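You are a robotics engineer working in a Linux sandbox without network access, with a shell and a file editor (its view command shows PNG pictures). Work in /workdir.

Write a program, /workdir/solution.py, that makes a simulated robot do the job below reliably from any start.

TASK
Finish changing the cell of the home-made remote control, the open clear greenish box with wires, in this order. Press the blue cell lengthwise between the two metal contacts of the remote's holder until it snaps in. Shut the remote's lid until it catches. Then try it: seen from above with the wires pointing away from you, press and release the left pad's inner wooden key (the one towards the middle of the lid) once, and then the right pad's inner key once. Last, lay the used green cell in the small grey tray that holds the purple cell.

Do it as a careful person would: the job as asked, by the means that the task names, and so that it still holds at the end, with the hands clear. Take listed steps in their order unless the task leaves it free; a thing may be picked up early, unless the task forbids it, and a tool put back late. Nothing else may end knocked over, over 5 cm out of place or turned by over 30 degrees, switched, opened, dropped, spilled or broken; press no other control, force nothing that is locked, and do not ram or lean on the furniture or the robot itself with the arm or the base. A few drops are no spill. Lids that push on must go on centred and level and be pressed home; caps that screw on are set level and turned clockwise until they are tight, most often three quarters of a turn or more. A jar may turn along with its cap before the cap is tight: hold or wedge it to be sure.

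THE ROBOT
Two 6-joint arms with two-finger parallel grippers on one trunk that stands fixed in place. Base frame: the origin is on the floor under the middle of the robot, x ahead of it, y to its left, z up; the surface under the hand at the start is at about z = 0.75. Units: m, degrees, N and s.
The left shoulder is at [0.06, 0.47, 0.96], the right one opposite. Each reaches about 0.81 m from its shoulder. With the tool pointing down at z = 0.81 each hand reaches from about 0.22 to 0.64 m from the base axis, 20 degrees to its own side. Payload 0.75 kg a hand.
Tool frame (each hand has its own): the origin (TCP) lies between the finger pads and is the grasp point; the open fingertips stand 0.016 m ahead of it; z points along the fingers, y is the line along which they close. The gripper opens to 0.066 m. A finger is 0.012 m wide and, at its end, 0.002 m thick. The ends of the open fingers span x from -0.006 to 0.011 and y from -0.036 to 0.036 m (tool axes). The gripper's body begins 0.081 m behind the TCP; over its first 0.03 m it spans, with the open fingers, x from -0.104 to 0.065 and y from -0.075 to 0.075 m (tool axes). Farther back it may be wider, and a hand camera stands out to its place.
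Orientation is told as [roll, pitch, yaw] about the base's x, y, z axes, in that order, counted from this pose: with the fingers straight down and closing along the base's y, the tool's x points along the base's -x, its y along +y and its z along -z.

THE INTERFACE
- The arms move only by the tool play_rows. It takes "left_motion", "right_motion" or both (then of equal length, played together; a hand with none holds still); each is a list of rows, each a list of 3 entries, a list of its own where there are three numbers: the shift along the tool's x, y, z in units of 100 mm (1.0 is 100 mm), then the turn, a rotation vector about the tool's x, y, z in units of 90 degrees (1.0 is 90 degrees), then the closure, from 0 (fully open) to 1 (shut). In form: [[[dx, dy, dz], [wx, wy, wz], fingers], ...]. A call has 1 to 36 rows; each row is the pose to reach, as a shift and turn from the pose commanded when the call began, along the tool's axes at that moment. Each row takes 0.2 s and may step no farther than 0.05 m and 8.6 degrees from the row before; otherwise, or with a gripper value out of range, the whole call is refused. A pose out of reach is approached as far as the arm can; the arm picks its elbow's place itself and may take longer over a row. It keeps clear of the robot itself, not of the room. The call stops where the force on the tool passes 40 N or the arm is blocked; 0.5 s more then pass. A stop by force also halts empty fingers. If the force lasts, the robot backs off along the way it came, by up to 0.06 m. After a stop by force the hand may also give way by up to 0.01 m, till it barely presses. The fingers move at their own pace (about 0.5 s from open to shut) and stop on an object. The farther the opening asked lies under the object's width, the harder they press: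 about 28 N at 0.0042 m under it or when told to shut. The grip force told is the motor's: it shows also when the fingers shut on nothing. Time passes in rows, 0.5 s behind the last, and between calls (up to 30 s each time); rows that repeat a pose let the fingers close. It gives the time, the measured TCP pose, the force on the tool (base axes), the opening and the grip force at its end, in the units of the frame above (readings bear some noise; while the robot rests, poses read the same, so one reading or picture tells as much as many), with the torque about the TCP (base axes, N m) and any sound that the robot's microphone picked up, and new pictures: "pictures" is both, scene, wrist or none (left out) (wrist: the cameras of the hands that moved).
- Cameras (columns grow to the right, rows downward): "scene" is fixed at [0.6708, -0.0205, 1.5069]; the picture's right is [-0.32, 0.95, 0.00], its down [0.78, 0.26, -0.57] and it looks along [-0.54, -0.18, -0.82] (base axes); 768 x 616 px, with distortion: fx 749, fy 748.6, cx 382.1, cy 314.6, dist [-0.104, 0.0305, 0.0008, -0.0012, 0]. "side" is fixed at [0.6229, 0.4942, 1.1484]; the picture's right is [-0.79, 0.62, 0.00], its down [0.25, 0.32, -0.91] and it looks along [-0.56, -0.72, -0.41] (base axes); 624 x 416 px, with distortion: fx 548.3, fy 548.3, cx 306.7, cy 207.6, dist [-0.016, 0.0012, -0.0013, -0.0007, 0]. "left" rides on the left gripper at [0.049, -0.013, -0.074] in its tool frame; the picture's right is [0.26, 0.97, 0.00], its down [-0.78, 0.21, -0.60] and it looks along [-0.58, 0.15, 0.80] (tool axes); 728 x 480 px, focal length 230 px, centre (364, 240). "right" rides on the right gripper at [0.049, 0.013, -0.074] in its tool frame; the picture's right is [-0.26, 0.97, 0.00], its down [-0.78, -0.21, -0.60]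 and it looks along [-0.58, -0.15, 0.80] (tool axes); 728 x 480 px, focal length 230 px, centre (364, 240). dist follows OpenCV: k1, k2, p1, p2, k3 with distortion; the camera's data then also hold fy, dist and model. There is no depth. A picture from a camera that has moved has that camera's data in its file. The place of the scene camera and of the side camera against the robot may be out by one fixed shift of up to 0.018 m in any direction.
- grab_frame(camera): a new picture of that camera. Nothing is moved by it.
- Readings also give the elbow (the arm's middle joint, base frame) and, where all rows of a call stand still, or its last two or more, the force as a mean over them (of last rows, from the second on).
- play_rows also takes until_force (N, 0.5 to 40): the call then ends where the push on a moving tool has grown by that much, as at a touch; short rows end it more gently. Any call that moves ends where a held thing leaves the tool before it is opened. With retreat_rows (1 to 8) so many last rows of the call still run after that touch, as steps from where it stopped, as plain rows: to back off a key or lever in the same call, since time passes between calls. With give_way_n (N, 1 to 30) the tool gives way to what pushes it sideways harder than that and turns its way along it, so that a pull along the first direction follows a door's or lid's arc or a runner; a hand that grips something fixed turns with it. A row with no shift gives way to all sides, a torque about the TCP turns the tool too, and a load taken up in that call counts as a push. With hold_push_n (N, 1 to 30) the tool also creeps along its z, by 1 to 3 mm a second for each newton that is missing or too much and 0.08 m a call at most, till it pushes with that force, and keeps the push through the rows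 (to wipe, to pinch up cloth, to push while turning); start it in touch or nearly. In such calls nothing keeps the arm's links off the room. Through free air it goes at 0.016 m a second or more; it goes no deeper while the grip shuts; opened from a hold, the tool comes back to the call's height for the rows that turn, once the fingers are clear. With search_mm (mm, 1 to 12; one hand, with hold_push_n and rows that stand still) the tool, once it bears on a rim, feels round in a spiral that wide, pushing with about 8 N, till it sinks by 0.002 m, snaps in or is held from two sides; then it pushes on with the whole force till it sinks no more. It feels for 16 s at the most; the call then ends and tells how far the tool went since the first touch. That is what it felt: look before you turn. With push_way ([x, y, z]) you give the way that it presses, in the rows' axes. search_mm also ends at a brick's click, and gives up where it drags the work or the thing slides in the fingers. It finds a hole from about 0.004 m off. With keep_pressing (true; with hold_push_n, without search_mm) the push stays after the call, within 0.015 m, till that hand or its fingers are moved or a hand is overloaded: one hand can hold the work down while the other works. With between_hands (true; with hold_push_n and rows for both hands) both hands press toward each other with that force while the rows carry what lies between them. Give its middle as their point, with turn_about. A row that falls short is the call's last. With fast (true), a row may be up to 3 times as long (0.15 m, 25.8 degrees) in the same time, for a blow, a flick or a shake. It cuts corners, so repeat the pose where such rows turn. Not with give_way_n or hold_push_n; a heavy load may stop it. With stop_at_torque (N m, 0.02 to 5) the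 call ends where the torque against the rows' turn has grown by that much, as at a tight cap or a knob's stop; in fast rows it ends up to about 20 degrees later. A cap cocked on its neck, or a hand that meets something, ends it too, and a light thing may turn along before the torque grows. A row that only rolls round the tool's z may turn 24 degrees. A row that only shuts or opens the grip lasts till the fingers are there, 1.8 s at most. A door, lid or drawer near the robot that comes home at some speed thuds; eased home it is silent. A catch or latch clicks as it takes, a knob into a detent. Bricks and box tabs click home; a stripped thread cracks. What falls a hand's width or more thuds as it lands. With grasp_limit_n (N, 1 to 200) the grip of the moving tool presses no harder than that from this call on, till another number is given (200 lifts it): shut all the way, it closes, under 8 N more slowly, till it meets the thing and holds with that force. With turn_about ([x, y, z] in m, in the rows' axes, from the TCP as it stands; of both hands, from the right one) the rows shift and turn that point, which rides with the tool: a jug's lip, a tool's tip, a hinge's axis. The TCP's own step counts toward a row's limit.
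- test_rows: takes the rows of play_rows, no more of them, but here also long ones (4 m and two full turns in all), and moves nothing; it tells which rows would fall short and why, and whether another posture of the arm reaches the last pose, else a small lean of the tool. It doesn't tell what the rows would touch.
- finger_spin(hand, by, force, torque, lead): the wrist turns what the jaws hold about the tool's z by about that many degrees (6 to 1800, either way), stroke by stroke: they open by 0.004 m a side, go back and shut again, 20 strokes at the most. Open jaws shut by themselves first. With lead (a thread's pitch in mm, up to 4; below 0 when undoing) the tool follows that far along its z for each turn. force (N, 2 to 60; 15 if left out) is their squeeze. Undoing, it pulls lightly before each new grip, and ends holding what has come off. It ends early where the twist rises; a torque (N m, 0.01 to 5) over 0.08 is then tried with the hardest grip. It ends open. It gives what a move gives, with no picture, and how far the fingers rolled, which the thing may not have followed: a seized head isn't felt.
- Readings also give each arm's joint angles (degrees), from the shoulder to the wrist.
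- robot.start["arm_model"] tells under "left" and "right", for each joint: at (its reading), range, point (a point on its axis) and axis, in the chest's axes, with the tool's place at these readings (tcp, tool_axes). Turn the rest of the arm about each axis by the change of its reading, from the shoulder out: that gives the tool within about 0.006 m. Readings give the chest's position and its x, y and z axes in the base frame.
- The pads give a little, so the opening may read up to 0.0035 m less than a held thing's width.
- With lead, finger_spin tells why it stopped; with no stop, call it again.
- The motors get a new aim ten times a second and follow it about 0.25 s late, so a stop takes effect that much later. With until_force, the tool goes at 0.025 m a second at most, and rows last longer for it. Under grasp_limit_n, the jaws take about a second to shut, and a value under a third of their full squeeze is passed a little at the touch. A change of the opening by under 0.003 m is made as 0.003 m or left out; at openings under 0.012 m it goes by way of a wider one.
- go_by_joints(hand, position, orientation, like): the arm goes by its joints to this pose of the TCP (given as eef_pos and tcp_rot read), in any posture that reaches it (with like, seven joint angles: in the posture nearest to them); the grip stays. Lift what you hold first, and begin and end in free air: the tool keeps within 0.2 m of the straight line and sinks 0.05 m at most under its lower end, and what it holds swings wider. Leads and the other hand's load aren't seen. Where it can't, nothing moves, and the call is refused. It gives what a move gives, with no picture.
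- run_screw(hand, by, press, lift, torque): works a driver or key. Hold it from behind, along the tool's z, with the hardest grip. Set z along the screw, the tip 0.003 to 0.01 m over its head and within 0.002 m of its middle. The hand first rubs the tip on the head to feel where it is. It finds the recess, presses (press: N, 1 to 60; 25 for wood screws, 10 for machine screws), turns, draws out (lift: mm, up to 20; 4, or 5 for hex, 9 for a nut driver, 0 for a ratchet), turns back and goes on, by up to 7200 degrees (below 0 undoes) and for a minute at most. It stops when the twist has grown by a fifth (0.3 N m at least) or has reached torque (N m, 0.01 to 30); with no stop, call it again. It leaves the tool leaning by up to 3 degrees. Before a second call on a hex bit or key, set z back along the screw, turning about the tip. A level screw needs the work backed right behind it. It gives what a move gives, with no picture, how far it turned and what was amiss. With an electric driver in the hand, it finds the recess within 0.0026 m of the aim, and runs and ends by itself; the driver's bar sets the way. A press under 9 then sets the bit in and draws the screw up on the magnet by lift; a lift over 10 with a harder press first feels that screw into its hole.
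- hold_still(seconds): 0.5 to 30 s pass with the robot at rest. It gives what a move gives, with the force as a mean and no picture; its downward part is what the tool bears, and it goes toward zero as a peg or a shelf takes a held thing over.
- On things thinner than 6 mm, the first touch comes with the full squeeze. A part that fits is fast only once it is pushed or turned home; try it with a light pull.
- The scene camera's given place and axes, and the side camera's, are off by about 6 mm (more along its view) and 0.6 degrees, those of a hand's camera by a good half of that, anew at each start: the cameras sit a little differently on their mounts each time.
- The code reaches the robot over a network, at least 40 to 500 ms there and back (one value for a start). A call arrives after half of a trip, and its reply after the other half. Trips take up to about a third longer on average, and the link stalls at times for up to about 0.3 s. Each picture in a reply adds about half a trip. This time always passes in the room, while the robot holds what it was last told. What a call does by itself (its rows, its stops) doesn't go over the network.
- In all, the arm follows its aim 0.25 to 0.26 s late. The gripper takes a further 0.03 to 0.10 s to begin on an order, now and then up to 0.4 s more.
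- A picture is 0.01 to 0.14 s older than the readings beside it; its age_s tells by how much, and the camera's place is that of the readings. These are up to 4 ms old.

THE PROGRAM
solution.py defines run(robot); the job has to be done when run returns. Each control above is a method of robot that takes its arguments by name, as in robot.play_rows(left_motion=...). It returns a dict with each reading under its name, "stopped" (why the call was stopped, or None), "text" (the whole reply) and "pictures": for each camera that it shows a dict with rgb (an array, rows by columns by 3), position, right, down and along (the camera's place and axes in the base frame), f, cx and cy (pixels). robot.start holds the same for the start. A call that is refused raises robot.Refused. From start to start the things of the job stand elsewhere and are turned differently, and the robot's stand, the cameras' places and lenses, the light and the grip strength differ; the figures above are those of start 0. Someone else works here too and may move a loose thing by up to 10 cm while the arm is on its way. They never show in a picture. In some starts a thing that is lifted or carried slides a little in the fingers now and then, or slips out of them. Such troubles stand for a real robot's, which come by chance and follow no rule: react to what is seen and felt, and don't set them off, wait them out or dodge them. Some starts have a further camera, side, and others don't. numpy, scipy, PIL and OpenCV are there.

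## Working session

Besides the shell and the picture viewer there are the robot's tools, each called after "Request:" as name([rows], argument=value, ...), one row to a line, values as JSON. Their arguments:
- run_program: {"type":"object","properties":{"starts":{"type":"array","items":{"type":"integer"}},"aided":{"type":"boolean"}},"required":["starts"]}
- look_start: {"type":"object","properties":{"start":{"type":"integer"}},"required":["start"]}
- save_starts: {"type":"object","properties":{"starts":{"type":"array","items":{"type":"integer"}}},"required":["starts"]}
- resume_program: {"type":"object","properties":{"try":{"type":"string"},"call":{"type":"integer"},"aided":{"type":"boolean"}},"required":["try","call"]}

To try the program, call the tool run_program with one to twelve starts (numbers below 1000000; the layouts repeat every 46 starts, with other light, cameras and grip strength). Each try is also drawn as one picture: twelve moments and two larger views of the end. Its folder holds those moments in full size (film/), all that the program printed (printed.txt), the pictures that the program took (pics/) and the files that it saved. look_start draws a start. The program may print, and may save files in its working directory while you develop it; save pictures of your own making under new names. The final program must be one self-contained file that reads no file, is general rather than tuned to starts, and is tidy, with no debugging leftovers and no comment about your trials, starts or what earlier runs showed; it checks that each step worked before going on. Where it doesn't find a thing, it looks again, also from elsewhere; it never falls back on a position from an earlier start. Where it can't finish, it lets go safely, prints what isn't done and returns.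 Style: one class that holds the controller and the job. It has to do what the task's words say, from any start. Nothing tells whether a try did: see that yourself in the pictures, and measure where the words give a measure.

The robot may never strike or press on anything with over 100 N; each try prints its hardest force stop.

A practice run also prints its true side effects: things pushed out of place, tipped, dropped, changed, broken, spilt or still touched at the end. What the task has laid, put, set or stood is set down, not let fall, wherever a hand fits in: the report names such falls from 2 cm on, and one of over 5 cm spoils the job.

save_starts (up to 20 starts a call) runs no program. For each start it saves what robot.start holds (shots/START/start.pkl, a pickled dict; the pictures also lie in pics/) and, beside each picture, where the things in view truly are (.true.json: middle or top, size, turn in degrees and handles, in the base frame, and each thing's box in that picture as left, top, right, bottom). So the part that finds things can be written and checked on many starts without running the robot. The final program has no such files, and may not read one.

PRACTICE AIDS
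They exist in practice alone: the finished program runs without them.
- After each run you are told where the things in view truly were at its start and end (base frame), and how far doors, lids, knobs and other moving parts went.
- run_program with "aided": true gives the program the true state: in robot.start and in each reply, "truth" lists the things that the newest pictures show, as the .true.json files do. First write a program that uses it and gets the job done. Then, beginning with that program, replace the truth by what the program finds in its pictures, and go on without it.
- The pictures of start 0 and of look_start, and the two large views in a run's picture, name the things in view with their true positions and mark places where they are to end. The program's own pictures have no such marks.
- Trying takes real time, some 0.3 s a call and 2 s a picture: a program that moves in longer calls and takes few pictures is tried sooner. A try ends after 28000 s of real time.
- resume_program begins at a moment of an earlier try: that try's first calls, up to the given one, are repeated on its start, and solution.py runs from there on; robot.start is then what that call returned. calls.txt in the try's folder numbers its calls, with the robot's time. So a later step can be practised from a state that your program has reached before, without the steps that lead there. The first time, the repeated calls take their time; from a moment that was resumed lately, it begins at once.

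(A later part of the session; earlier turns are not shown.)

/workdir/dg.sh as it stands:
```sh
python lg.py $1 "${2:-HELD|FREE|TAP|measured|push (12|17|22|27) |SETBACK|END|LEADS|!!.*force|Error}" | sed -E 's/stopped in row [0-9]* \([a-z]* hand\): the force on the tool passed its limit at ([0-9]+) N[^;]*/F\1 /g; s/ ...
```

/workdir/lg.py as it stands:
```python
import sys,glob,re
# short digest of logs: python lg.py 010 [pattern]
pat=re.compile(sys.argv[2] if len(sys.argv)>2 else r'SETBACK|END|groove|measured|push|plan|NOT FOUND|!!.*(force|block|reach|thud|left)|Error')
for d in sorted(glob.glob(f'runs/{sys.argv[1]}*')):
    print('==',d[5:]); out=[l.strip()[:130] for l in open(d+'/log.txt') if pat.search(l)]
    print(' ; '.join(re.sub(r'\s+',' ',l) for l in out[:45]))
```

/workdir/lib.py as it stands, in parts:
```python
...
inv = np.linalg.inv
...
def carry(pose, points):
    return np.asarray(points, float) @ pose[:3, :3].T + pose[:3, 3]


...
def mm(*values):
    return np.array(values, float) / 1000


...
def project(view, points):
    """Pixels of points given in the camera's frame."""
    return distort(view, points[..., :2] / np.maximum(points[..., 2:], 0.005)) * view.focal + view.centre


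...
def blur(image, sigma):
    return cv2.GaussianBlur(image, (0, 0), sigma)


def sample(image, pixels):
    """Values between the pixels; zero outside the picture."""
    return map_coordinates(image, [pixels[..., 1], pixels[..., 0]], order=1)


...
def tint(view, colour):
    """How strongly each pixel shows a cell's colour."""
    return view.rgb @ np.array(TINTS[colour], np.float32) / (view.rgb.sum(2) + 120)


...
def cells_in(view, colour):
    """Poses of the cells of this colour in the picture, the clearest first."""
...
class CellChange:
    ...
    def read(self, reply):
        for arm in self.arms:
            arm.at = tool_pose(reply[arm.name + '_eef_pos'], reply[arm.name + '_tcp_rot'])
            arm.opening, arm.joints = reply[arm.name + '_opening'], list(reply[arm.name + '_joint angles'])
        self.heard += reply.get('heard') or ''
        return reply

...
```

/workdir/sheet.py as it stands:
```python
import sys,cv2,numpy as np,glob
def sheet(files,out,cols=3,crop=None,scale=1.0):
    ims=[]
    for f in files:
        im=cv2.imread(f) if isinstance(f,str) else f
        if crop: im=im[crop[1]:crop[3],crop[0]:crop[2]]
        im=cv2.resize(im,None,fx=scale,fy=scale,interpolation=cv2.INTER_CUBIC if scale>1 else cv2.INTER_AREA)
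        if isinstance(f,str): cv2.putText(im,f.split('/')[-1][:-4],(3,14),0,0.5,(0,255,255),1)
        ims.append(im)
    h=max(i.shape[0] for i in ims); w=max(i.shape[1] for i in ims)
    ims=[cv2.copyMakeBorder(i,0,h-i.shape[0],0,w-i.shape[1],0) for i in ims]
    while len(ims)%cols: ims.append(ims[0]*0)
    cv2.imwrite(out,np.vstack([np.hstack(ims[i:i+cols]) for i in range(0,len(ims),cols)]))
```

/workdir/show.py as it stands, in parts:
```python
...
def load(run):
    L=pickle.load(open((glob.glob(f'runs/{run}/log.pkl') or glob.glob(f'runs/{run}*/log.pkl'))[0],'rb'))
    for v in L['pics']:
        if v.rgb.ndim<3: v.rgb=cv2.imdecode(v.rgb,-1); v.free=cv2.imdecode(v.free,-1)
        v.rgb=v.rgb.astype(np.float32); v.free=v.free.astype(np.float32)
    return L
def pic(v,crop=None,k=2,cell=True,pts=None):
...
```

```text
truly, at the end (base frame, m): remote control middle [0.518, 0.045, 0.76], turned -168.0 degrees; remote control lid middle [0.519, 0.046, 0.77], turned to -0.0 degrees (shut 0.0, open 125.0); left pad inner key middle [0.537, 0.044, 0.775], slid to -0.0 (shut 0.0, open 0.002); right pad inner key middle [0.498, 0.033, 0.775], slid to -0.0 (shut 0.0, open 0.002); lithium cell middle [0.389, 0.096, 0.761], turned -89.0 degrees; cell tray top [0.39, 0.1, 0.753], turned -90.0 degrees; spare motor middle [0.435, -0.41, 0.758], turned -30.0 degrees; craft stick offcut middle [0.425, 0.5, 0.751], turned -18.0 degrees; spare motor middle [0.44, -0.51, 0.758], turned -110.0 degrees; craft stick offcut middle [0.425, 0.302, 0.751], turned 10.0 degrees; solder coil middle [0.49, -0.44, 0.754], turned -90.0 degrees; cardboard plate middle [0.5, 0.39, 0.751], turned -86.0 degrees; craft stick middle [0.49, 0.266, 0.751], turned -82.0 degrees; cardboard plate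 middle [0.5, 0.57, 0.751], turned -97.0 degrees; craft stick middle [0.504, 0.239, 0.751], turned -87.0 degrees; brass tip cleaner middle [0.575, -0.415, 0.761], turned -90.0 degrees
truly, parts that move: remote control lid turns from 0 (shut) to 125 (open) degrees: 120.2 at the start, -0 to 125 on the way, -0 at the end; left pad inner key slides from 0 (shut) to 2 (open) mm: -0 at the start, -0 to 1.5 on the way, -0 at the end; right pad inner key slides from 0 (shut) to 2 (open) mm: -0 at the start, -0 to 1.5 on the way, -0 at the end; right pad forward key slides from 0 (shut) to 2 (open) mm: -0 at the start, -0 to -0 on the way, -0 at the end; right pad outer key slides from 0 (shut) to 2 (open) mm: -0 at the start, -0 to -0 on the way, -0 at the end; left pad forward key slides from 0 (shut) to 2 (open) mm: -0 at the start, -0 to -0 on the way, -0 at the end; near gear motor flag turns from 0 (shut) to 360 (open) degrees: 0 at the start, 0 to 0 on the way, 0 at the end; near small motor flag turns from 0 (shut) to 360 (open) degrees: -0 at the start, -0 to 53716.6 on the way, 53716.6 at the end
The job is done.

start 155: the program ran to its end; ended at 235 s after 168 calls; force stops 0; side effects: none; picture: runs/075_start155/film.png
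truly, at the start (base frame, m): remote control middle [0.428, 0.038, 0.76], turned 9.0 degrees; remote control lid middle [0.436, -0.023, 0.792], turned to 120.2 degrees (shut 0.0, open 125.0); left pad inner key middle [0.42, -0.033, 0.795], slid to -0.0 (shut 0.0, open 0.002); right pad inner key middle [0.46, -0.028, 0.797], slid to -0.0 (shut 0.0, open 0.002); lithium cell middle [0.28, 0.076, 0.757], turned 19.0 degrees; cell tray top [0.34, 0.15, 0.753], turned -90.0 degrees; left pad forward key middle [0.408, -0.042, 0.808], slid to -0.0 (shut 0.0, open 0.002); left pad outer key middle [0.392, -0.038, 0.797], slid to -0.0 (shut 0.0, open 0.002); right pad forward key middle [0.474, -0.032, 0.809], slid to -0.0 (shut 0.0, open 0.002); left pad reverse key middle [0.405, -0.029, 0.785], slid to -0.0 (shut 0.0, open 0.002); lithium cell middle [0.3, -0.12, 0.757], turned -90.0 degrees; right pad outer key middle [0.484, -0.023, 0.796], slid to -0.0 (shut 0.0, open 0.002); right pad reverse key middle [0.471, -0.019, 0.785], slid to -0.0 (shut 0.0, open 0.002); wire snippet middle [0.41, -0.33, 0.751], turned -70.0 degrees; lithium cell middle [0.364, 0.15, 0.761], turned -89.0 degrees; spare motor middle [0.385, -0.36, 0.758], turned -30.0 degrees
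truly, at the end (base frame, m): remote control middle [0.419, 0.052, 0.76], turned 8.0 degrees; remote control lid middle [0.419, 0.05, 0.77], turned to -0.0 degrees (shut 0.0, open 125.0); left pad inner key middle [0.4, 0.054, 0.775], slid to -0.0 (shut 0.0, open 0.002); right pad inner key middle [0.44, 0.061, 0.775], slid to -0.0 (shut 0.0, open 0.002); lithium cell middle [0.337, 0.149, 0.761], turned -90.0 degrees; cell tray top [0.34, 0.15, 0.753], turned -90.0 degrees; spare motor middle [0.39, -0.46, 0.758], turned -110.0 degrees; spare motor middle [0.385, -0.36, 0.758], turned -30.0 degrees; craft stick offcut middle [0.375, 0.352, 0.751], turned 10.0 degrees; solder coil middle [0.44, -0.39, 0.754], turned -90.0 degrees; cardboard plate middle [0.45, 0.44, 0.751], turned -86.0 degrees; craft stick offcut middle [0.375, 0.55, 0.751], turned -18.0 degrees; wire snippet middle [0.41, -0.33, 0.751], turned -70.0 degrees; craft stick middle [0.44, 0.316, 0.751], turned -82.0 degrees; craft stick middle [0.454, 0.289, 0.751], turned -87.0 degrees; craft stick middle [0.447, 0.262, 0.751], turned -80.0 degrees
truly, parts that move: remote control lid turns from 0 (shut) to 125 (open) degrees: 120.2 at the start, -0 to 123.8 on the way, -0 at the end; left pad inner key slides from 0 (shut) to 2 (open) mm: -0 at the start, -0 to 1.5 on the way, -0 at the end; right pad inner key slides from 0 (shut) to 2 (open) mm: -0 at the start, -0 to 1.5 on the way, -0 at the end; left pad forward key slides from 0 (shut) to 2 (open) mm: -0 at the start, -0 to -0 on the way, -0 at the end; left pad outer key slides from 0 (shut) to 2 (open) mm: -0 at the start, -0 to -0 on the way, -0 at the end; right pad forward key slides from 0 (shut) to 2 (open) mm: -0 at the start, -0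 to -0 on the way, -0 at the end; left pad reverse key slides from 0 (shut) to 2 (open) mm: -0 at the start, -0 to -0 on the way, -0 at the end; right pad outer key slides from 0 (shut) to 2 (open) mm: -0 at the start, -0 to -0 on the way, -0 at the end
The job is done.

start 156: the program ran to its end; ended at 254 s after 168 calls; force stops 0; side effects: none; picture: runs/075_start156/film.png
truly, at the start (base frame, m): remote control middle [0.436, -0.162, 0.76], turned -178.0 degrees; remote control lid middle [0.435, -0.101, 0.792], turned to 120.2 degrees (shut 0.0, open 125.0); left pad inner key middle [0.452, -0.093, 0.795], slid to -0.0 (shut 0.0, open 0.002); right pad inner key middle [0.412, -0.093, 0.797], slid to -0.0 (shut 0.0, open 0.002); lithium cell middle [0.293, 0.085, 0.757], turned 83.0 degrees; cell tray top [0.39, 0.1, 0.753], turned -90.0 degrees; right pad forward key middle [0.399, -0.087, 0.809], slid to -0.0 (shut 0.0, open 0.002); lithium cell middle [0.414, 0.1, 0.761], turned -89.0 degrees; right pad outer key middle [0.387, -0.094, 0.796], slid to -0.0 (shut 0.0, open 0.002); cell tray middle [0.39, 0.1, 0.757], turned -90.0 degrees; lithium cell middle [0.35, -0.17, 0.757], turned -90.0 degrees; right pad reverse key middle [0.4, -0.101, 0.785], slid to -0.0 (shut 0.0, open 0.002); left pad forward key middle [0.466, -0.085, 0.808], slid to -0.0 (shut 0.0, open 0.002); far gear motor flag middle [0.41, -0.242, 0.755], turned to -0.0 degrees (shut 0.0, open 360.0); far gear motor middle [0.408, -0.264, 0.755], turned -8.0 degrees; far small motor flag middle [0.427, -0.25, 0.758], turned to -0.0 degrees (shut 0.0, open 360.0)
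truly, at the end (base frame, m): remote control middle [0.429, -0.172, 0.76], turned -173.0 degrees; remote control lid middle [0.43, -0.171, 0.77], turned to -0.0 degrees (shut 0.0, open 125.0); left pad inner key middle [0.448, -0.175, 0.775], slid to -0.0 (shut 0.0, open 0.002); right pad inner key middle [0.408, -0.182, 0.775], slid to -0.0 (shut 0.0, open 0.002); lithium cell middle [0.389, 0.095, 0.761], turned -90.0 degrees; cell tray top [0.39, 0.1, 0.753], turned -90.0 degrees; spare motor middle [0.435, -0.41, 0.758], turned -30.0 degrees; blue and red wire middle [0.387, -0.313, 0.753]; green and black wire middle [0.389, -0.314, 0.753]; craft stick offcut middle [0.425, 0.5, 0.751], turned -18.0 degrees; spare motor middle [0.44, -0.51, 0.758], turned -110.0 degrees; wire snippet middle [0.46, -0.38, 0.751], turned -70.0 degrees; craft stick offcut middle [0.425, 0.302, 0.751], turned 10.0 degrees; solder coil middle [0.49, -0.44, 0.754], turned -90.0 degrees; far gear motor middle [0.408, -0.264, 0.755], turned -8.0 degrees; cardboard plate middle [0.5, 0.39, 0.751], turned -86.0 degrees
truly, parts that move: remote control lid turns from 0 (shut) to 125 (open) degrees: 120.2 at the start, -0 to 122.6 on the way, -0 at the end; left pad inner key slides from 0 (shut) to 2 (open) mm: -0 at the start, -0 to 1.5 on the way, -0 at the end; right pad inner key slides from 0 (shut) to 2 (open) mm: -0 at the start, -0 to 1.5 on the way, -0 at the end; right pad forward key slides from 0 (shut) to 2 (open) mm: -0 at the start, -0 to -0 on the way, -0 at the end; right pad outer key slides from 0 (shut) to 2 (open) mm: -0 at the start, -0 to -0 on the way, -0 at the end; right pad reverse key slides from 0 (shut) to 2 (open) mm: -0 at the start, -0 to -0 on the way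, -0 at the end; left pad forward key slides from 0 (shut) to 2 (open) mm: -0 at the start, -0 to -0 on the way, -0 at the end; far gear motor flag turns from 0 (shut) to 360 (open) degrees: -0 at the start, -0 to -0 on the way, -0 at the end
The job is done.

start 157: the program ran to its end; ended at 268 s after 167 calls; force stops 0; side effects: none; picture: runs/075_start157/film.png
truly, at the start (base frame, m): remote control middle [0.425, -0.061, 0.76], turned 95.0 degrees; remote control lid middle [0.486, -0.057, 0.792], turned to 120.2 degrees (shut 0.0, open 125.0); left pad inner key middle [0.495, -0.074, 0.795], slid to -0.0 (shut 0.0, open 0.002); right pad inner key middle [0.492, -0.033, 0.797], slid to -0.0 (shut 0.0, open 0.002); lithium cell middle [0.331, 0.044, 0.757], turned -104.0 degrees; cell tray top [0.39, 0.15, 0.753], turned -90.0 degrees; lithium cell middle [0.414, 0.15, 0.761], turned -89.0 degrees; cell tray middle [0.39, 0.15, 0.757], turned -90.0 degrees; lithium cell middle [0.35, -0.12, 0.757], turned -90.0 degrees; near gear motor middle [0.371, 0.025, 0.755], turned -64.0 degrees; near gear motor flag middle [0.391, 0.034, 0.755], turned to 0.0 degrees (shut 0.0, open 360.0); far small motor middle [0.332, -0.057, 0.758], turned -86.0 degrees; far small motor flag middle [0.337, -0.057, 0.758], turned to -0.0 degrees (shut 0.0, open 360.0); near small motor middle [0.377, 0.005, 0.758], turned -82.0 degrees; near small motor flag middle [0.382, 0.006, 0.758], turned to -0.0 degrees (shut 0.0, open 360.0); left pad forward key middle [0.503, -0.086, 0.808], slid to -0.0 (shut 0.0, open 0.002)
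truly, at the end (base frame, m): remote control middle [0.41, -0.068, 0.76], turned 94.0 degrees; remote control lid middle [0.411, -0.069, 0.77], turned to -0.0 degrees (shut 0.0, open 125.0); left pad inner key middle [0.406, -0.087, 0.775], slid to -0.0 (shut 0.0, open 0.002); right pad inner key middle [0.402, -0.047, 0.775], slid to -0.0 (shut 0.0, open 0.002); lithium cell middle [0.392, 0.145, 0.761], turned -90.0 degrees; cell tray top [0.39, 0.15, 0.753], turned -90.0 degrees; craft stick offcut middle [0.425, 0.352, 0.751], turned 10.0 degrees; spare motor middle [0.435, -0.36, 0.758], turned -30.0 degrees; spare motor middle [0.44, -0.46, 0.758], turned -110.0 degrees; craft stick offcut middle [0.425, 0.55, 0.751], turned -18.0 degrees; solder coil middle [0.49, -0.39, 0.754], turned -90.0 degrees; cardboard plate middle [0.5, 0.44, 0.751], turned -86.0 degrees; craft stick middle [0.49, 0.316, 0.751], turned -82.0 degrees; craft stick middle [0.504, 0.289, 0.751], turned -87.0 degrees; craft stick middle [0.497, 0.262, 0.751], turned -80.0 degrees; pliers middle [0.455, -0.632, 0.756], turned -78.0 degrees
truly, parts that move: remote control lid turns from 0 (shut) to 125 (open) degrees: 120.2 at the start, -0 to 121.6 on the way, -0 at the end; left pad inner key slides from 0 (shut) to 2 (open) mm: -0 at the start, -0 to 1.5 on the way, -0 at the end; right pad inner key slides from 0 (shut) to 2 (open) mm: -0 at the start, -0 to 1.5 on the way, -0 at the end; near gear motor flag turns from 0 (shut) to 360 (open) degrees: 0 at the start, 0 to 0 on the way, 0 at the end; far small motor flag turns from 0 (shut) to 360 (open) degrees: -0 at the start, -0 to 45778.2 on the way, 45778.2 at the end; near small motor flag turns from 0 (shut) to 360 (open)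 degrees: -0 at the start, -0 to 46311.1 on the way, 46311.1 at the end; left pad forward key slides from 0 (shut) to 2 (open) mm: -0 at the start, -0 to -0 on the way, -0 at the end; far gear motor flag turns from 0 (shut) to 360 (open) degrees: -0 at the start, -0 to -0 on the way, -0 at the end
The job is done.

start 158: the program ran to its end; ended at 349 s after 276 calls; force stops 0; side effects: none; picture: runs/075_start158/film.png
truly, at the start (base frame, m): remote control middle [0.496, 0.079, 0.76], turned 180.0 degrees; remote control lid middle [0.497, 0.14, 0.792], turned to 120.2 degrees (shut 0.0, open 125.0); left pad inner key middle [0.515, 0.148, 0.795], slid to -0.0 (shut 0.0, open 0.002); right pad inner key middle [0.474, 0.149, 0.797], slid to -0.0 (shut 0.0, open 0.002); lithium cell middle [0.248, 0.058, 0.757], turned 126.0 degrees; cell tray top [0.34, 0.15, 0.753], turned -90.0 degrees; lithium cell middle [0.3, -0.12, 0.757], turned -90.0 degrees; blue and red wire middle [0.444, -0.064, 0.753]; green and black wire middle [0.445, -0.065, 0.753]; blue and red wire middle [0.462, -0.033, 0.753]; near gear motor middle [0.405, 0.033, 0.755], turned 20.0 degrees; green and black wire middle [0.462, -0.03, 0.754]; far gear motor middle [0.464, -0.022, 0.755], turned -10.0 degrees; near small motor middle [0.426, 0.037, 0.758], turned 2.0 degrees; near small motor flag middle [0.425, 0.042, 0.758], turned to -0.0 degrees (shut 0.0, open 360.0); near gear motor flag middle [0.398, 0.054, 0.755], turned to 0.0 degrees (shut 0.0, open 360.0)
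truly, at the end (base frame, m): remote control middle [0.476, 0.066, 0.76], turned -172.0 degrees; remote control lid middle [0.477, 0.068, 0.77], turned to -0.0 degrees (shut 0.0, open 125.0); left pad inner key middle [0.495, 0.064, 0.775], slid to -0.0 (shut 0.0, open 0.002); right pad inner key middle [0.455, 0.057, 0.775], slid to -0.0 (shut 0.0, open 0.002); lithium cell middle [0.34, 0.15, 0.761], turned -92.0 degrees; cell tray top [0.34, 0.15, 0.753], turned -90.0 degrees; spare motor middle [0.39, -0.46, 0.758], turned -110.0 degrees; craft stick offcut middle [0.375, 0.352, 0.751], turned 10.0 degrees; spare motor middle [0.385, -0.36, 0.758], turned -30.0 degrees; solder coil middle [0.44, -0.39, 0.754], turned -90.0 degrees; cardboard plate middle [0.45, 0.44, 0.751], turned -86.0 degrees; craft stick offcut middle [0.375, 0.55, 0.751], turned -18.0 degrees; craft stick middle [0.44, 0.316, 0.751], turned -82.0 degrees; craft stick middle [0.454, 0.289, 0.751], turned -87.0 degrees; craft stick middle [0.447, 0.262, 0.751], turned -80.0 degrees; brass tip cleaner middle [0.525, -0.365, 0.761], turned -90.0 degrees
truly, parts that move: remote control lid turns from 0 (shut) to 125 (open) degrees: 120.2 at the start, -0 to 124.4 on the way, -0 at the end; left pad inner key slides from 0 (shut) to 2 (open) mm: -0 at the start, -0 to 1.5 on the way, -0 at the end; right pad inner key slides from 0 (shut) to 2 (open) mm: -0 at the start, -0 to 1.5 on the way, -0 at the end; near small motor flag turns from 0 (shut) to 360 (open) degrees: -0 at the start, -0 to 45206.7 on the way, 45206.7 at the end; near gear motor flag turns from 0 (shut) to 360 (open) degrees: 0 at the start, 0 to 0 on the way, 0 at the end; test button slides from 0 (shut) to 2 (open) mm: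 -0 at the start, -0 to -0 on the way, -0 at the end; right pad forward key slides from 0 (shut) to 2 (open) mm: -0 at the start, -0 to -0 on the way, -0 at the end; left pad forward key slides from 0 (shut) to 2 (open) mm: -0 at the start, -0 to -0 on the way, -0 at the end
Setback: the green cell is not where it was.
The job is done.

start 159: the program ran to its end; ended at 435 s after 266 calls; force stops 0; side effects: none; picture: runs/075_start159/film.png
truly, at the start (base frame, m): remote control middle [0.509, 0.022, 0.76], turned 173.0 degrees; remote control lid middle [0.517, 0.083, 0.792], turned to 120.2 degrees (shut 0.0, open 125.0); left pad inner key middle [0.536, 0.088, 0.795], slid to -0.0 (shut 0.0, open 0.002); right pad inner key middle [0.496, 0.094, 0.797], slid to -0.0 (shut 0.0, open 0.002); lithium cell middle [0.334, 0.005, 0.757], turned 83.0 degrees; cell tray top [0.39, 0.1, 0.753], turned -90.0 degrees; right pad forward key middle [0.484, 0.102, 0.809], slid to -0.0 (shut 0.0, open 0.002); right pad outer key middle [0.471, 0.097, 0.796], slid to -0.0 (shut 0.0, open 0.002); cell tray middle [0.39, 0.1, 0.757], turned -90.0 degrees; lithium cell middle [0.414, 0.1, 0.761], turned -89.0 degrees; right pad reverse key middle [0.483, 0.088, 0.785], slid to -0.0 (shut 0.0, open 0.002); lithium cell middle [0.35, -0.17, 0.757], turned -90.0 degrees; near gear motor flag middle [0.408, 0.009, 0.755], turned to 0.0 degrees (shut 0.0, open 360.0); blue and red wire middle [0.44, -0.113, 0.753]; green and black wire middle [0.441, -0.114, 0.753]; near gear motor middle [0.413, -0.013, 0.755], turned 13.0 degrees
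truly, at the end (base frame, m): remote control middle [0.501, 0.02, 0.76], turned 174.0 degrees; remote control lid middle [0.502, 0.021, 0.77], turned to -0.0 degrees (shut 0.0, open 125.0); left pad inner key middle [0.519, 0.013, 0.775], slid to -0.0 (shut 0.0, open 0.002); right pad inner key middle [0.478, 0.015, 0.775], slid to -0.0 (shut 0.0, open 0.002); lithium cell middle [0.388, 0.101, 0.761], turned 90.0 degrees; cell tray top [0.39, 0.1, 0.753], turned -90.0 degrees; spare motor middle [0.435, -0.41, 0.758], turned -30.0 degrees; craft stick offcut middle [0.425, 0.5, 0.751], turned -18.0 degrees; spare motor middle [0.44, -0.51, 0.758], turned -110.0 degrees; craft stick offcut middle [0.425, 0.302, 0.751], turned 10.0 degrees; solder coil middle [0.49, -0.44, 0.754], turned -90.0 degrees; cardboard plate middle [0.5, 0.39, 0.751], turned -86.0 degrees; craft stick middle [0.49, 0.266, 0.751], turned -82.0 degrees; cardboard plate middle [0.5, 0.57, 0.751], turned -97.0 degrees; brass tip cleaner middle [0.575, -0.415, 0.761], turned -90.0 degrees; craft stick middle [0.504, 0.239, 0.751], turned -87.0 degrees
truly, parts that move: remote control lid turns from 0 (shut) to 125 (open) degrees: 120.2 at the start, -0 to 121.9 on the way, -0 at the end; left pad inner key slides from 0 (shut) to 2 (open) mm: -0 at the start, -0 to 1.5 on the way, -0 at the end; right pad inner key slides from 0 (shut) to 2 (open) mm: -0 at the start, -0 to 1.5 on the way, -0 at the end; right pad forward key slides from 0 (shut) to 2 (open) mm: -0 at the start, -0 to -0 on the way, -0 at the end; right pad outer key slides from 0 (shut) to 2 (open) mm: -0 at the start, -0 to -0 on the way, -0 at the end; right pad reverse key slides from 0 (shut) to 2 (open) mm: -0 at the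 start, -0 to -0 on the way, -0 at the end; near gear motor flag turns from 0 (shut) to 360 (open) degrees: 0 at the start, 0 to 0 on the way, 0 at the end; test button slides from 0 (shut) to 2 (open) mm: -0 at the start, -0 to -0 on the way, -0 at the end
Setback: the blue cell is not where it was.
Setback: the blue cell is not where it was.
Setback: the blue cell is not where it was.
Setback: the blue cell is not where it was.
Setback: the blue cell is not where it was.
Setback: the blue cell is not where it was.
Setback: the blue cell is not where it was.
Setback: the blue cell is not where it was.
The job is done.

start 161: the program ran to its end; ended at 277 s after 191 calls; force stops 0; side effects: none; picture: runs/075_start161/film.png
truly, at the start (base frame, m): remote control middle [0.521, 0.067, 0.76], turned -168.0 degrees; remote control lid middle [0.509, 0.127, 0.792], turned to 120.2 degrees (shut 0.0, open 125.0); left pad inner key middle [0.525, 0.138, 0.795], slid to -0.0 (shut 0.0, open 0.002); right pad inner key middle [0.485, 0.131, 0.797], slid to -0.0 (shut 0.0, open 0.002); lithium cell middle [0.256, 0.063, 0.757], turned 0.0 degrees; cell tray top [0.34, 0.1, 0.753], turned -90.0 degrees; right pad forward key middle [0.471, 0.135, 0.809], slid to -0.0 (shut 0.0, open 0.002); right pad outer key middle [0.461, 0.125, 0.796], slid to -0.0 (shut 0.0, open 0.002); right pad reverse key middle [0.475, 0.121, 0.785], slid to -0.0 (shut 0.0, open 0.002); lithium cell middle [0.364, 0.1, 0.761], turned -89.0 degrees; craft stick middle [0.44, 0.185, 0.751], turned -87.0 degrees; craft stick middle [0.447, 0.212, 0.751], turned -80.0 degrees; left pad forward key middle [0.536, 0.148, 0.808], slid to -0.0 (shut 0.0, open 0.002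); cell tray middle [0.34, 0.1, 0.757], turned -90.0 degrees; craft stick middle [0.454, 0.239, 0.751], turned -87.0 degrees; craft stick middle [0.44, 0.266, 0.751], turned -82.0 degrees
truly, at the end (base frame, m): remote control middle [0.504, 0.073, 0.76], turned -169.0 degrees; remote control lid middle [0.505, 0.075, 0.77], turned to -0.0 degrees (shut 0.0, open 125.0); left pad inner key middle [0.523, 0.072, 0.775], slid to -0.0 (shut 0.0, open 0.002); right pad inner key middle [0.484, 0.063, 0.775], slid to -0.0 (shut 0.0, open 0.002); lithium cell middle [0.337, 0.104, 0.761], turned 89.0 degrees; cell tray top [0.341, 0.099, 0.753], turned -90.0 degrees; spare motor middle [0.385, -0.41, 0.758], turned -30.0 degrees; craft stick offcut middle [0.375, 0.5, 0.751], turned -18.0 degrees; spare motor middle [0.39, -0.51, 0.758], turned -110.0 degrees; craft stick offcut middle [0.375, 0.302, 0.751], turned 10.0 degrees; solder coil middle [0.44, -0.44, 0.754], turned -90.0 degrees; cardboard plate middle [0.45, 0.39, 0.751], turned -86.0 degrees; cardboard plate middle [0.45, 0.57, 0.751], turned -97.0 degrees; craft stick middle [0.44, 0.266, 0.751], turned -82.0 degrees; brass tip cleaner middle [0.525, -0.415, 0.761], turned -90.0 degrees; craft stick offcut middle [0.525, 0.485, 0.751], turned -75.0 degrees
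truly, parts that move: remote control lid turns from 0 (shut) to 125 (open) degrees: 120.2 at the start, -0 to 122.5 on the way, -0 at the end; left pad inner key slides from 0 (shut) to 2 (open) mm: -0 at the start, -0 to 1.5 on the way, -0 at the end; right pad inner key slides from 0 (shut) to 2 (open) mm: -0 at the start, -0 to 1.5 on the way, -0 at the end; right pad forward key slides from 0 (shut) to 2 (open) mm: -0 at the start, -0 to -0 on the way, -0 at the end; right pad outer key slides from 0 (shut) to 2 (open) mm: -0 at the start, -0 to -0 on the way, -0 at the end; right pad reverse key slides from 0 (shut) to 2 (open) mm: -0 at the start, -0 to -0 on the way, -0 at the end; left pad forward key slides from 0 (shut) to 2 (open) mm: -0 at the start, -0 to -0 on the way, -0 at the end; near gear motor flag turns from 0 (shut) to 360 (open) degrees: 0 at the start, 0 to 0 on the way, 0 at the end
The job is done.

start 162: the program ran to its end; ended at 265 s after 159 calls; force stops 0; side effects: none; picture: runs/075_start162/film.png
truly, at the start (base frame, m): remote control middle [0.404, -0.068, 0.76], turned -155.0 degrees; remote control lid middle [0.379, -0.013, 0.792], turned to 120.2 degrees (shut 0.0, open 125.0); left pad inner key middle [0.391, 0.002, 0.795], slid to -0.0 (shut 0.0, open 0.002); right pad inner key middle [0.354, -0.015, 0.797], slid to -0.0 (shut 0.0, open 0.002); lithium cell middle [0.293, 0.006, 0.757], turned 28.0 degrees; cell tray top [0.39, 0.1, 0.753], turned -90.0 degrees; right pad forward key middle [0.34, -0.014, 0.809], slid to -0.0 (shut 0.0, open 0.002); right pad outer key middle [0.332, -0.025, 0.796], slid to -0.0 (shut 0.0, open 0.002); lithium cell middle [0.35, -0.17, 0.757], turned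 -90.0 degrees; right pad reverse key middle [0.347, -0.026, 0.785], slid to -0.0 (shut 0.0, open 0.002); left pad forward key middle [0.401, 0.014, 0.808], slid to -0.0 (shut 0.0, open 0.002); far gear motor flag middle [0.412, -0.152, 0.755], turned to -0.0 degrees (shut 0.0, open 360.0); far gear motor middle [0.418, -0.173, 0.755], turned 15.0 degrees; far small motor flag middle [0.43, -0.152, 0.758], turned to -0.0 degrees (shut 0.0, open 360.0); far small motor middle [0.432, -0.157, 0.758], turned 24.0 degrees; left pad outer key middle [0.416, 0.014, 0.797], slid to -0.0 (shut 0.0, open 0.002)
truly, at the end (base frame, m): remote control middle [0.402, -0.075, 0.76], turned -153.0 degrees; remote control lid middle [0.402, -0.073, 0.77], turned to -0.0 degrees (shut 0.0, open 125.0); left pad inner key middle [0.421, -0.071, 0.775], slid to -0.0 (shut 0.0, open 0.002); right pad inner key middle [0.385, -0.091, 0.775], slid to -0.0 (shut 0.0, open 0.002); lithium cell middle [0.39, 0.096, 0.761], turned -89.0 degrees; cell tray top [0.39, 0.1, 0.753], turned -90.0 degrees; spare motor middle [0.435, -0.41, 0.758], turned -30.0 degrees; spare motor shaft middle [0.444, -0.394, 0.758], turned to -0.0 degrees (shut 0.0, open 360.0); craft stick offcut middle [0.425, 0.5, 0.751], turned -18.0 degrees; spare motor middle [0.44, -0.51, 0.758], turned -110.0 degrees; wire snippet middle [0.46, -0.38, 0.751], turned -70.0 degrees; craft stick offcut middle [0.425, 0.302, 0.751], turned 10.0 degrees; solder coil middle [0.49, -0.44, 0.754], turned -90.0 degrees; cardboard plate middle [0.5, 0.39, 0.751], turned -86.0 degrees; blue and red wire middle [0.418, -0.224, 0.753]; green and black wire middle [0.42, -0.224, 0.753]
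truly, parts that move: remote control lid turns from 0 (shut) to 125 (open) degrees: 120.2 at the start, -0 to 121.9 on the way, -0 at the end; left pad inner key slides from 0 (shut) to 2 (open) mm: -0 at the start, -0 to 1.5 on the way, -0 at the end; right pad inner key slides from 0 (shut) to 2 (open) mm: -0 at the start, -0 to 1.5 on the way, -0 at the end; right pad forward key slides from 0 (shut) to 2 (open) mm: -0 at the start, -0 to -0 on the way, -0 at the end; right pad outer key slides from 0 (shut) to 2 (open) mm: -0 at the start, -0 to -0 on the way, -0 at the end; right pad reverse key slides from 0 (shut) to 2 (open) mm: -0 at the start, -0 to -0 on the way, -0 at the end; left pad forward key slides from 0 (shut) to 2 (open) mm: -0 at the start, -0 to -0 on the way, -0 at the end; far gear motor flag turns from 0 (shut) to 360 (open) degrees: -0 at the start, -0 to -0 on the way, -0 at the end
The job is done.

start 163: the program ran to its end; ended at 677 s after 527 calls; force stops 1, the hardest at 40 N; side effects: none; picture: runs/075_start163/film.png
truly, at the start (base frame, m): remote control middle [0.565, 0.044, 0.76], turned -57.0 degrees; remote control lid middle [0.513, 0.012, 0.792], turned to 120.2 degrees (shut 0.0, open 125.0); left pad inner key middle [0.497, 0.023, 0.795], slid to -0.0 (shut 0.0, open 0.002); right pad inner key middle [0.519, -0.012, 0.797], slid to -0.0 (shut 0.0, open 0.002); lithium cell middle [0.296, 0.055, 0.757], turned 142.0 degrees; cell tray top [0.39, 0.1, 0.753], turned -90.0 degrees; craft stick offcut middle [0.425, 0.302, 0.751], turned 10.0 degrees; craft stick middle [0.49, 0.266, 0.751], turned -82.0 degrees; craft stick middle [0.497, 0.212, 0.751], turned -80.0 degrees; craft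 stick middle [0.504, 0.239, 0.751], turned -87.0 degrees; craft stick middle [0.49, 0.185, 0.751], turned -87.0 degrees; lithium cell middle [0.414, 0.1, 0.761], turned -89.0 degrees; cell tray middle [0.39, 0.1, 0.757], turned -90.0 degrees; left pad outer key middle [0.482, 0.045, 0.797], slid to -0.0 (shut 0.0, open 0.002); left pad forward key middle [0.484, 0.03, 0.808], slid to -0.0 (shut 0.0, open 0.002); craft stick offcut middle [0.565, 0.295, 0.751], turned -50.0 degrees
truly, at the end (base frame, m): remote control middle [0.563, 0.082, 0.761], turned -56.0 degrees; remote control lid middle [0.561, 0.082, 0.771], turned to -0.0 degrees (shut 0.0, open 125.0); left pad inner key middle [0.556, 0.1, 0.777], slid to -0.0 (shut 0.0, open 0.002); right pad inner key middle [0.58, 0.067, 0.777], slid to -0.0 (shut 0.0, open 0.002); lithium cell middle [0.386, 0.102, 0.761], turned 90.0 degrees; cell tray top [0.39, 0.1, 0.753], turned -90.0 degrees; spare motor middle [0.435, -0.41, 0.758], turned -30.0 degrees; craft stick offcut middle [0.425, 0.5, 0.751], turned -18.0 degrees; spare motor middle [0.44, -0.51, 0.758], turned -110.0 degrees; craft stick offcut middle [0.425, 0.302, 0.751], turned 10.0 degrees; solder coil middle [0.49, -0.44, 0.754], turned -90.0 degrees; cardboard plate middle [0.5, 0.39, 0.751], turned -86.0 degrees; craft stick middle [0.49, 0.266, 0.751], turned -82.0 degrees; cardboard plate middle [0.5, 0.57, 0.751], turned -97.0 degrees; craft stick middle [0.504, 0.239, 0.751], turned -87.0 degrees; brass tip cleaner middle [0.575, -0.415, 0.761], turned -90.0 degrees
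truly, parts that move: remote control lid turns from 0 (shut) to 125 (open) degrees: 120.2 at the start, -0 to 125 on the way, -0 at the end; left pad inner key slides from 0 (shut) to 2 (open) mm: -0 at the start, -0 to 1.5 on the way, -0 at the end; right pad inner key slides from 0 (shut) to 2 (open) mm: -0 at the start, -0 to 1.5 on the way, -0 at the end; left pad outer key slides from 0 (shut) to 2 (open) mm: -0 at the start, -0 to -0 on the way, -0 at the end; left pad forward key slides from 0 (shut) to 2 (open) mm: -0 at the start, -0 to -0 on the way, -0 at the end; right pad forward key slides from 0 (shut) to 2 (open) mm: -0 at the start, -0 to -0 on the way, -0 at the end; right pad outer key slides from 0 (shut) to 2 (open) mm: -0 at the start, -0 to -0 on the way, -0 at the end; right pad reverse key slides from 0 (shut) to 2 (open) mm: -0 at the start, -0 to 0.8 on the way, -0 at the end
Setback: the blue cell sits too high in the fingers to be let go.
Setback: the blue cell lies askew on the holder.
Setback: the right arm was stopped (stopped in row 12 (right hand): the force on the tool passed its limit at 40 N (the readings are from after the stop); the commanded pose is now the measured one).
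The job is done.
```

```bash
cd /workdir; ./dg.sh 075 'TAP' 100 | paste - - ; grep -B8 -A12 -m2 SETBACK runs/075_start159/log.txt | cut -c1-150 | head -50
```

```text
== 075_start151	TAP [2, 0] L17 F14 gap29 ; TAP [2, 0] L18 F15 gap29
== 075_start152	TAP [2, 0] L24 F15 gap24 ; TAP [2, 0] L23 F17 gap24
== 075_start153	TAP [2, 0] L22 F20 gap24 ; TAP [2, 0] L25 F23 gap21
== 075_start154	TAP [2, 0] L22 F25 gap29 ; TAP [2, 0] L20 F21 gap29
== 075_start155	TAP [2, 0] L19 F20 gap24 ; TAP [2, 0] L20 F16 gap24
== 075_start156	TAP [2, 0] L26 F18 gap21 ; TAP [2, 0] L25 F22 gap29
== 075_start157	TAP [2, 0] L25 F23 gap29 ; TAP [2, 0] L23 F17 gap22
== 075_start158	TAP [2, 0] L20 F21 gap29 ; TAP [2, 0] L21 F19 gap29
== 075_start159	TAP [2, 0] L23 F27 gap29 ; TAP [2, 0] L20 F16 gap29
== 075_start161	TAP [2, 0] L21 F23 gap29 ; TAP [2, 0] L20 F19 gap29
== 075_start162	TAP [2, 0] L26 F12 gap21 ; TAP [2, 0] L25 F21 gap29
== 075_start163	TAP [2, 0] L26 F23 gap29 ; TAP [2, 0] L32 F27 gap29
set_down right t=60/38
 let_go right 0.023 t=73/47
     move right 76.6 3 err [ 0.  -0.3 -3.6] str 0.856 lean 0
     move right 78.5 5 err [-0.3 -0.9 -3.3] str 0.863 lean 0
pick blue t=78/49
   plan left total 2.7 here 1.2 side 1.0 off -1 pitch -16 roll 15
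     move right 83.9 12 err [-1.7  0.1  7.5] str 0.566 lean 0
   21 left blue [0.15, 1.0] 0.0s NOT FOUND
SETBACK 87.9 RuntimeError('the blue cell is not where it was')
recover t=88/54
     move left 89.5 1 err [ 0.2 -0.3 -3.4] str 0.757 lean 22
inspect remote t=90/54
   22 left remote [0.82] 0.1s d[-0.5 -0.3 -0. ] tip[ 15.   -1.4 104.1] lid 120 rc [509  22] 173
uncover_cell t=92/56
 inspect blue t=92/56
  survey blue t=92/56
     move left 95.9 12 err [-1.  -0.9  4.6] str 0.566 lean 0
   23 scene blue [0.85] 0.0s NOT FOUND
   24 side blue [0.63, 0.59] 0.0s at[304.6 -55.1 760.1] vs true[ -3.4 -31.1   3.1]
   25 right blue [0.0, 0.5] 0.1s d[12.  36.9 -1.9] tip[ 6.7 50.7 96.8]
find_plus_end right t=100/62
     groove 25 axis [-0.9  0.4] 0.08
   26 right blue [1.0] 0.0s d[ 0.5  0.  -0.5] tip[-4.1 14.3 97. ]
     groove 26 axis [-0.9  0.4] 0.03
pick blue t=103/64
   plan left total 2.0 here 0.5 side 1.0 off -1 pitch -16 roll 0
     move right 108.4 14 err [-0.4 -0.5  4.6] str 0.566 lean 0
   27 left blue [0.04, 0.98] 0.0s NOT FOUND
SETBACK 112.6 RuntimeError('the blue cell is not where it was')
recover t=113/67
inspect remote t=113/67
   28 left remote [0.82] 0.1s d[0.  0.1 0.1] tip[ 16.3  -1.  103.7] lid 120 rc [509  22] 173
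uncover_cell t=115/69
 inspect blue t=115/69
  survey blue t=115/69
   29 scene blue [0.83] 0.0s NOT FOUND
   30 side blue [0.61, 0.36] 0.0s at[304.8 -54.5 760.2] vs true[ -3.2 -30.5   3.2]
   31 right blue [0.0, 0.52] 0.1s d[11.5 35.9 -1.8] tip[ 4.8 49.7 97. ]
find_plus_end right t=124/74
     groove 31 axis [-0.9  0.4] 0.10
   32 right blue [1.0] 0.0s d[ 1.   0.5 -1.2] tip[-4.  13.6 97.6]
```

```bash
cd /workdir && cat > h1.py <<'E'
from show import *
def hue(view,place):
    points = mm(*[(x, y, 0) for x in range(-20, 21, 2) for y in range(-4, 5, 2)])
    pixels = project(view, carry(inv(view.pose) @ place, points))
    pixels = pixels[sample(view.free, pixels) > 0.99]
    if len(pixels)<10: return None
    rgb = np.stack([sample(view.rgb[..., k], pixels) for k in range(3)], -1)
    chroma = np.ptp(rgb, axis=1) / (rgb.sum(1) + 120)
    vivid = chroma >= np.median(chroma)
    return chroma[vivid].mean(), 360 * rgb_to_hsv(*rgb[vivid].mean(0))[0], rgb[vivid].mean(0)
if __name__=='__main__':
    import lib
    L=load(sys.argv[1]); col=sys.argv[2]
    lib.has_colour=lambda v,p,c:(print('   ',hue(v,p),p[:3,3]*1e3),True)[1]
    for n in map(int,sys.argv[3:]):
        v=L['pics'][n]; print(n,v.cam); lib.cells_in(v,col)
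    sheet([pic(L['pics'][int(n)],None,.7) for n in sys.argv[3:6]],'v/a.png',3)
E
python h1.py 075_start159 blue 21 23 26 27 24; grep -B3 SETBACK runs/075_start158/log.txt | cut -c1-150
```

```text
21 left
    (np.float32(0.19742471), np.float32(260.31793), array([115.2,  82. , 180.2], dtype=float32)) [412.5 101.1 758.8]
23 scene
    (np.float32(0.14857511), np.float32(266.5478), array([124.7,  92. , 165.8], dtype=float32)) [417.7 120.7 758.2]
26 right
    (np.float32(0.37093982), np.float32(212.00328), array([ 21.5,  91.6, 171.7], dtype=float32)) [317.1 -18.3 757.7]
    (np.float32(0.18180802), np.float32(260.66504), array([ 90.6,  64.6, 140. ], dtype=float32)) [435.4 114.8 755.9]
27 left
    (np.float32(0.19324781), np.float32(260.3087), array([108.8,  77.7, 169.6], dtype=float32)) [416.5 104.4 754.5]
24 side
    (np.float32(0.3221376), np.float32(213.35913), array([ 40.2, 105.1, 186.3], dtype=float32)) [304.6 -55.1 760.1]
   plan left total 0.7 here 0.4 side -1.0 off -1 pitch -12 roll -5
   96 left green [1.0] 0.0s d[-1.9  3.4  3.6] tip[ 6.2  8.3 92.4]
   97 left green [0.0] 0.0s NOT FOUND
SETBACK 294.5 RuntimeError('the green cell is not where it was')
```

View /workdir/v/a.png

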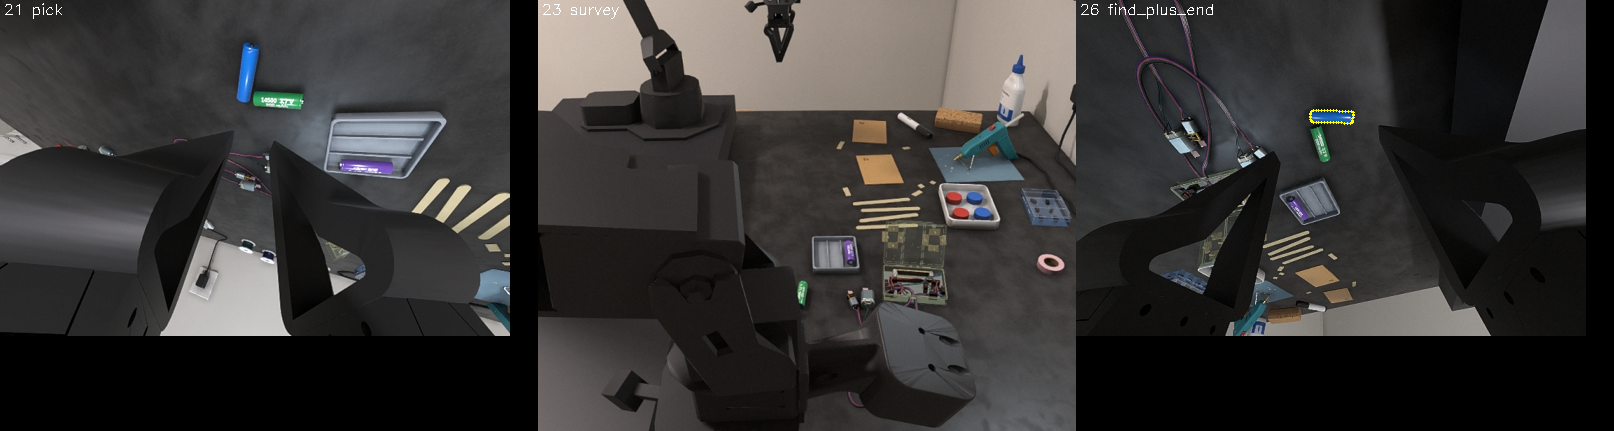

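```bash
cd /workdir && cat > h2.py <<'E'
from show import *
ims=[]
v=load('075_start159')['pics'][21]
m=(blur(tint(v,'blue'),1.)>.07)*v.free; m2=m*(tint(v,'blue')>tint(v,'green'))
for k in (m,m2): ims.append(cv2.resize(np.repeat((k[20:200,280:480]*255).astype(np.uint8)[...,None],3,2),(300,270)))
for d in sorted(glob.glob('runs/07[145]_*')+glob.glob('runs/068_*')):
    if 'set_down' not in open(d+'/log.txt').read(): continue
    P=load(d[5:])['pics']
    for a,b in zip(P,P[1:]):
        if a.tag=='set_down' and b.tag=='pick':
            im=cv2.resize(pic(b,(200,0,560,324),1,False),(300,270)); cv2.putText(im,d[14:],(3,40),0,.6,(0,255,255),1); ims.append(im)
sheet(ims,'v/a.png',5); print(len(ims))
E
python h2.py
```

```text
13
```

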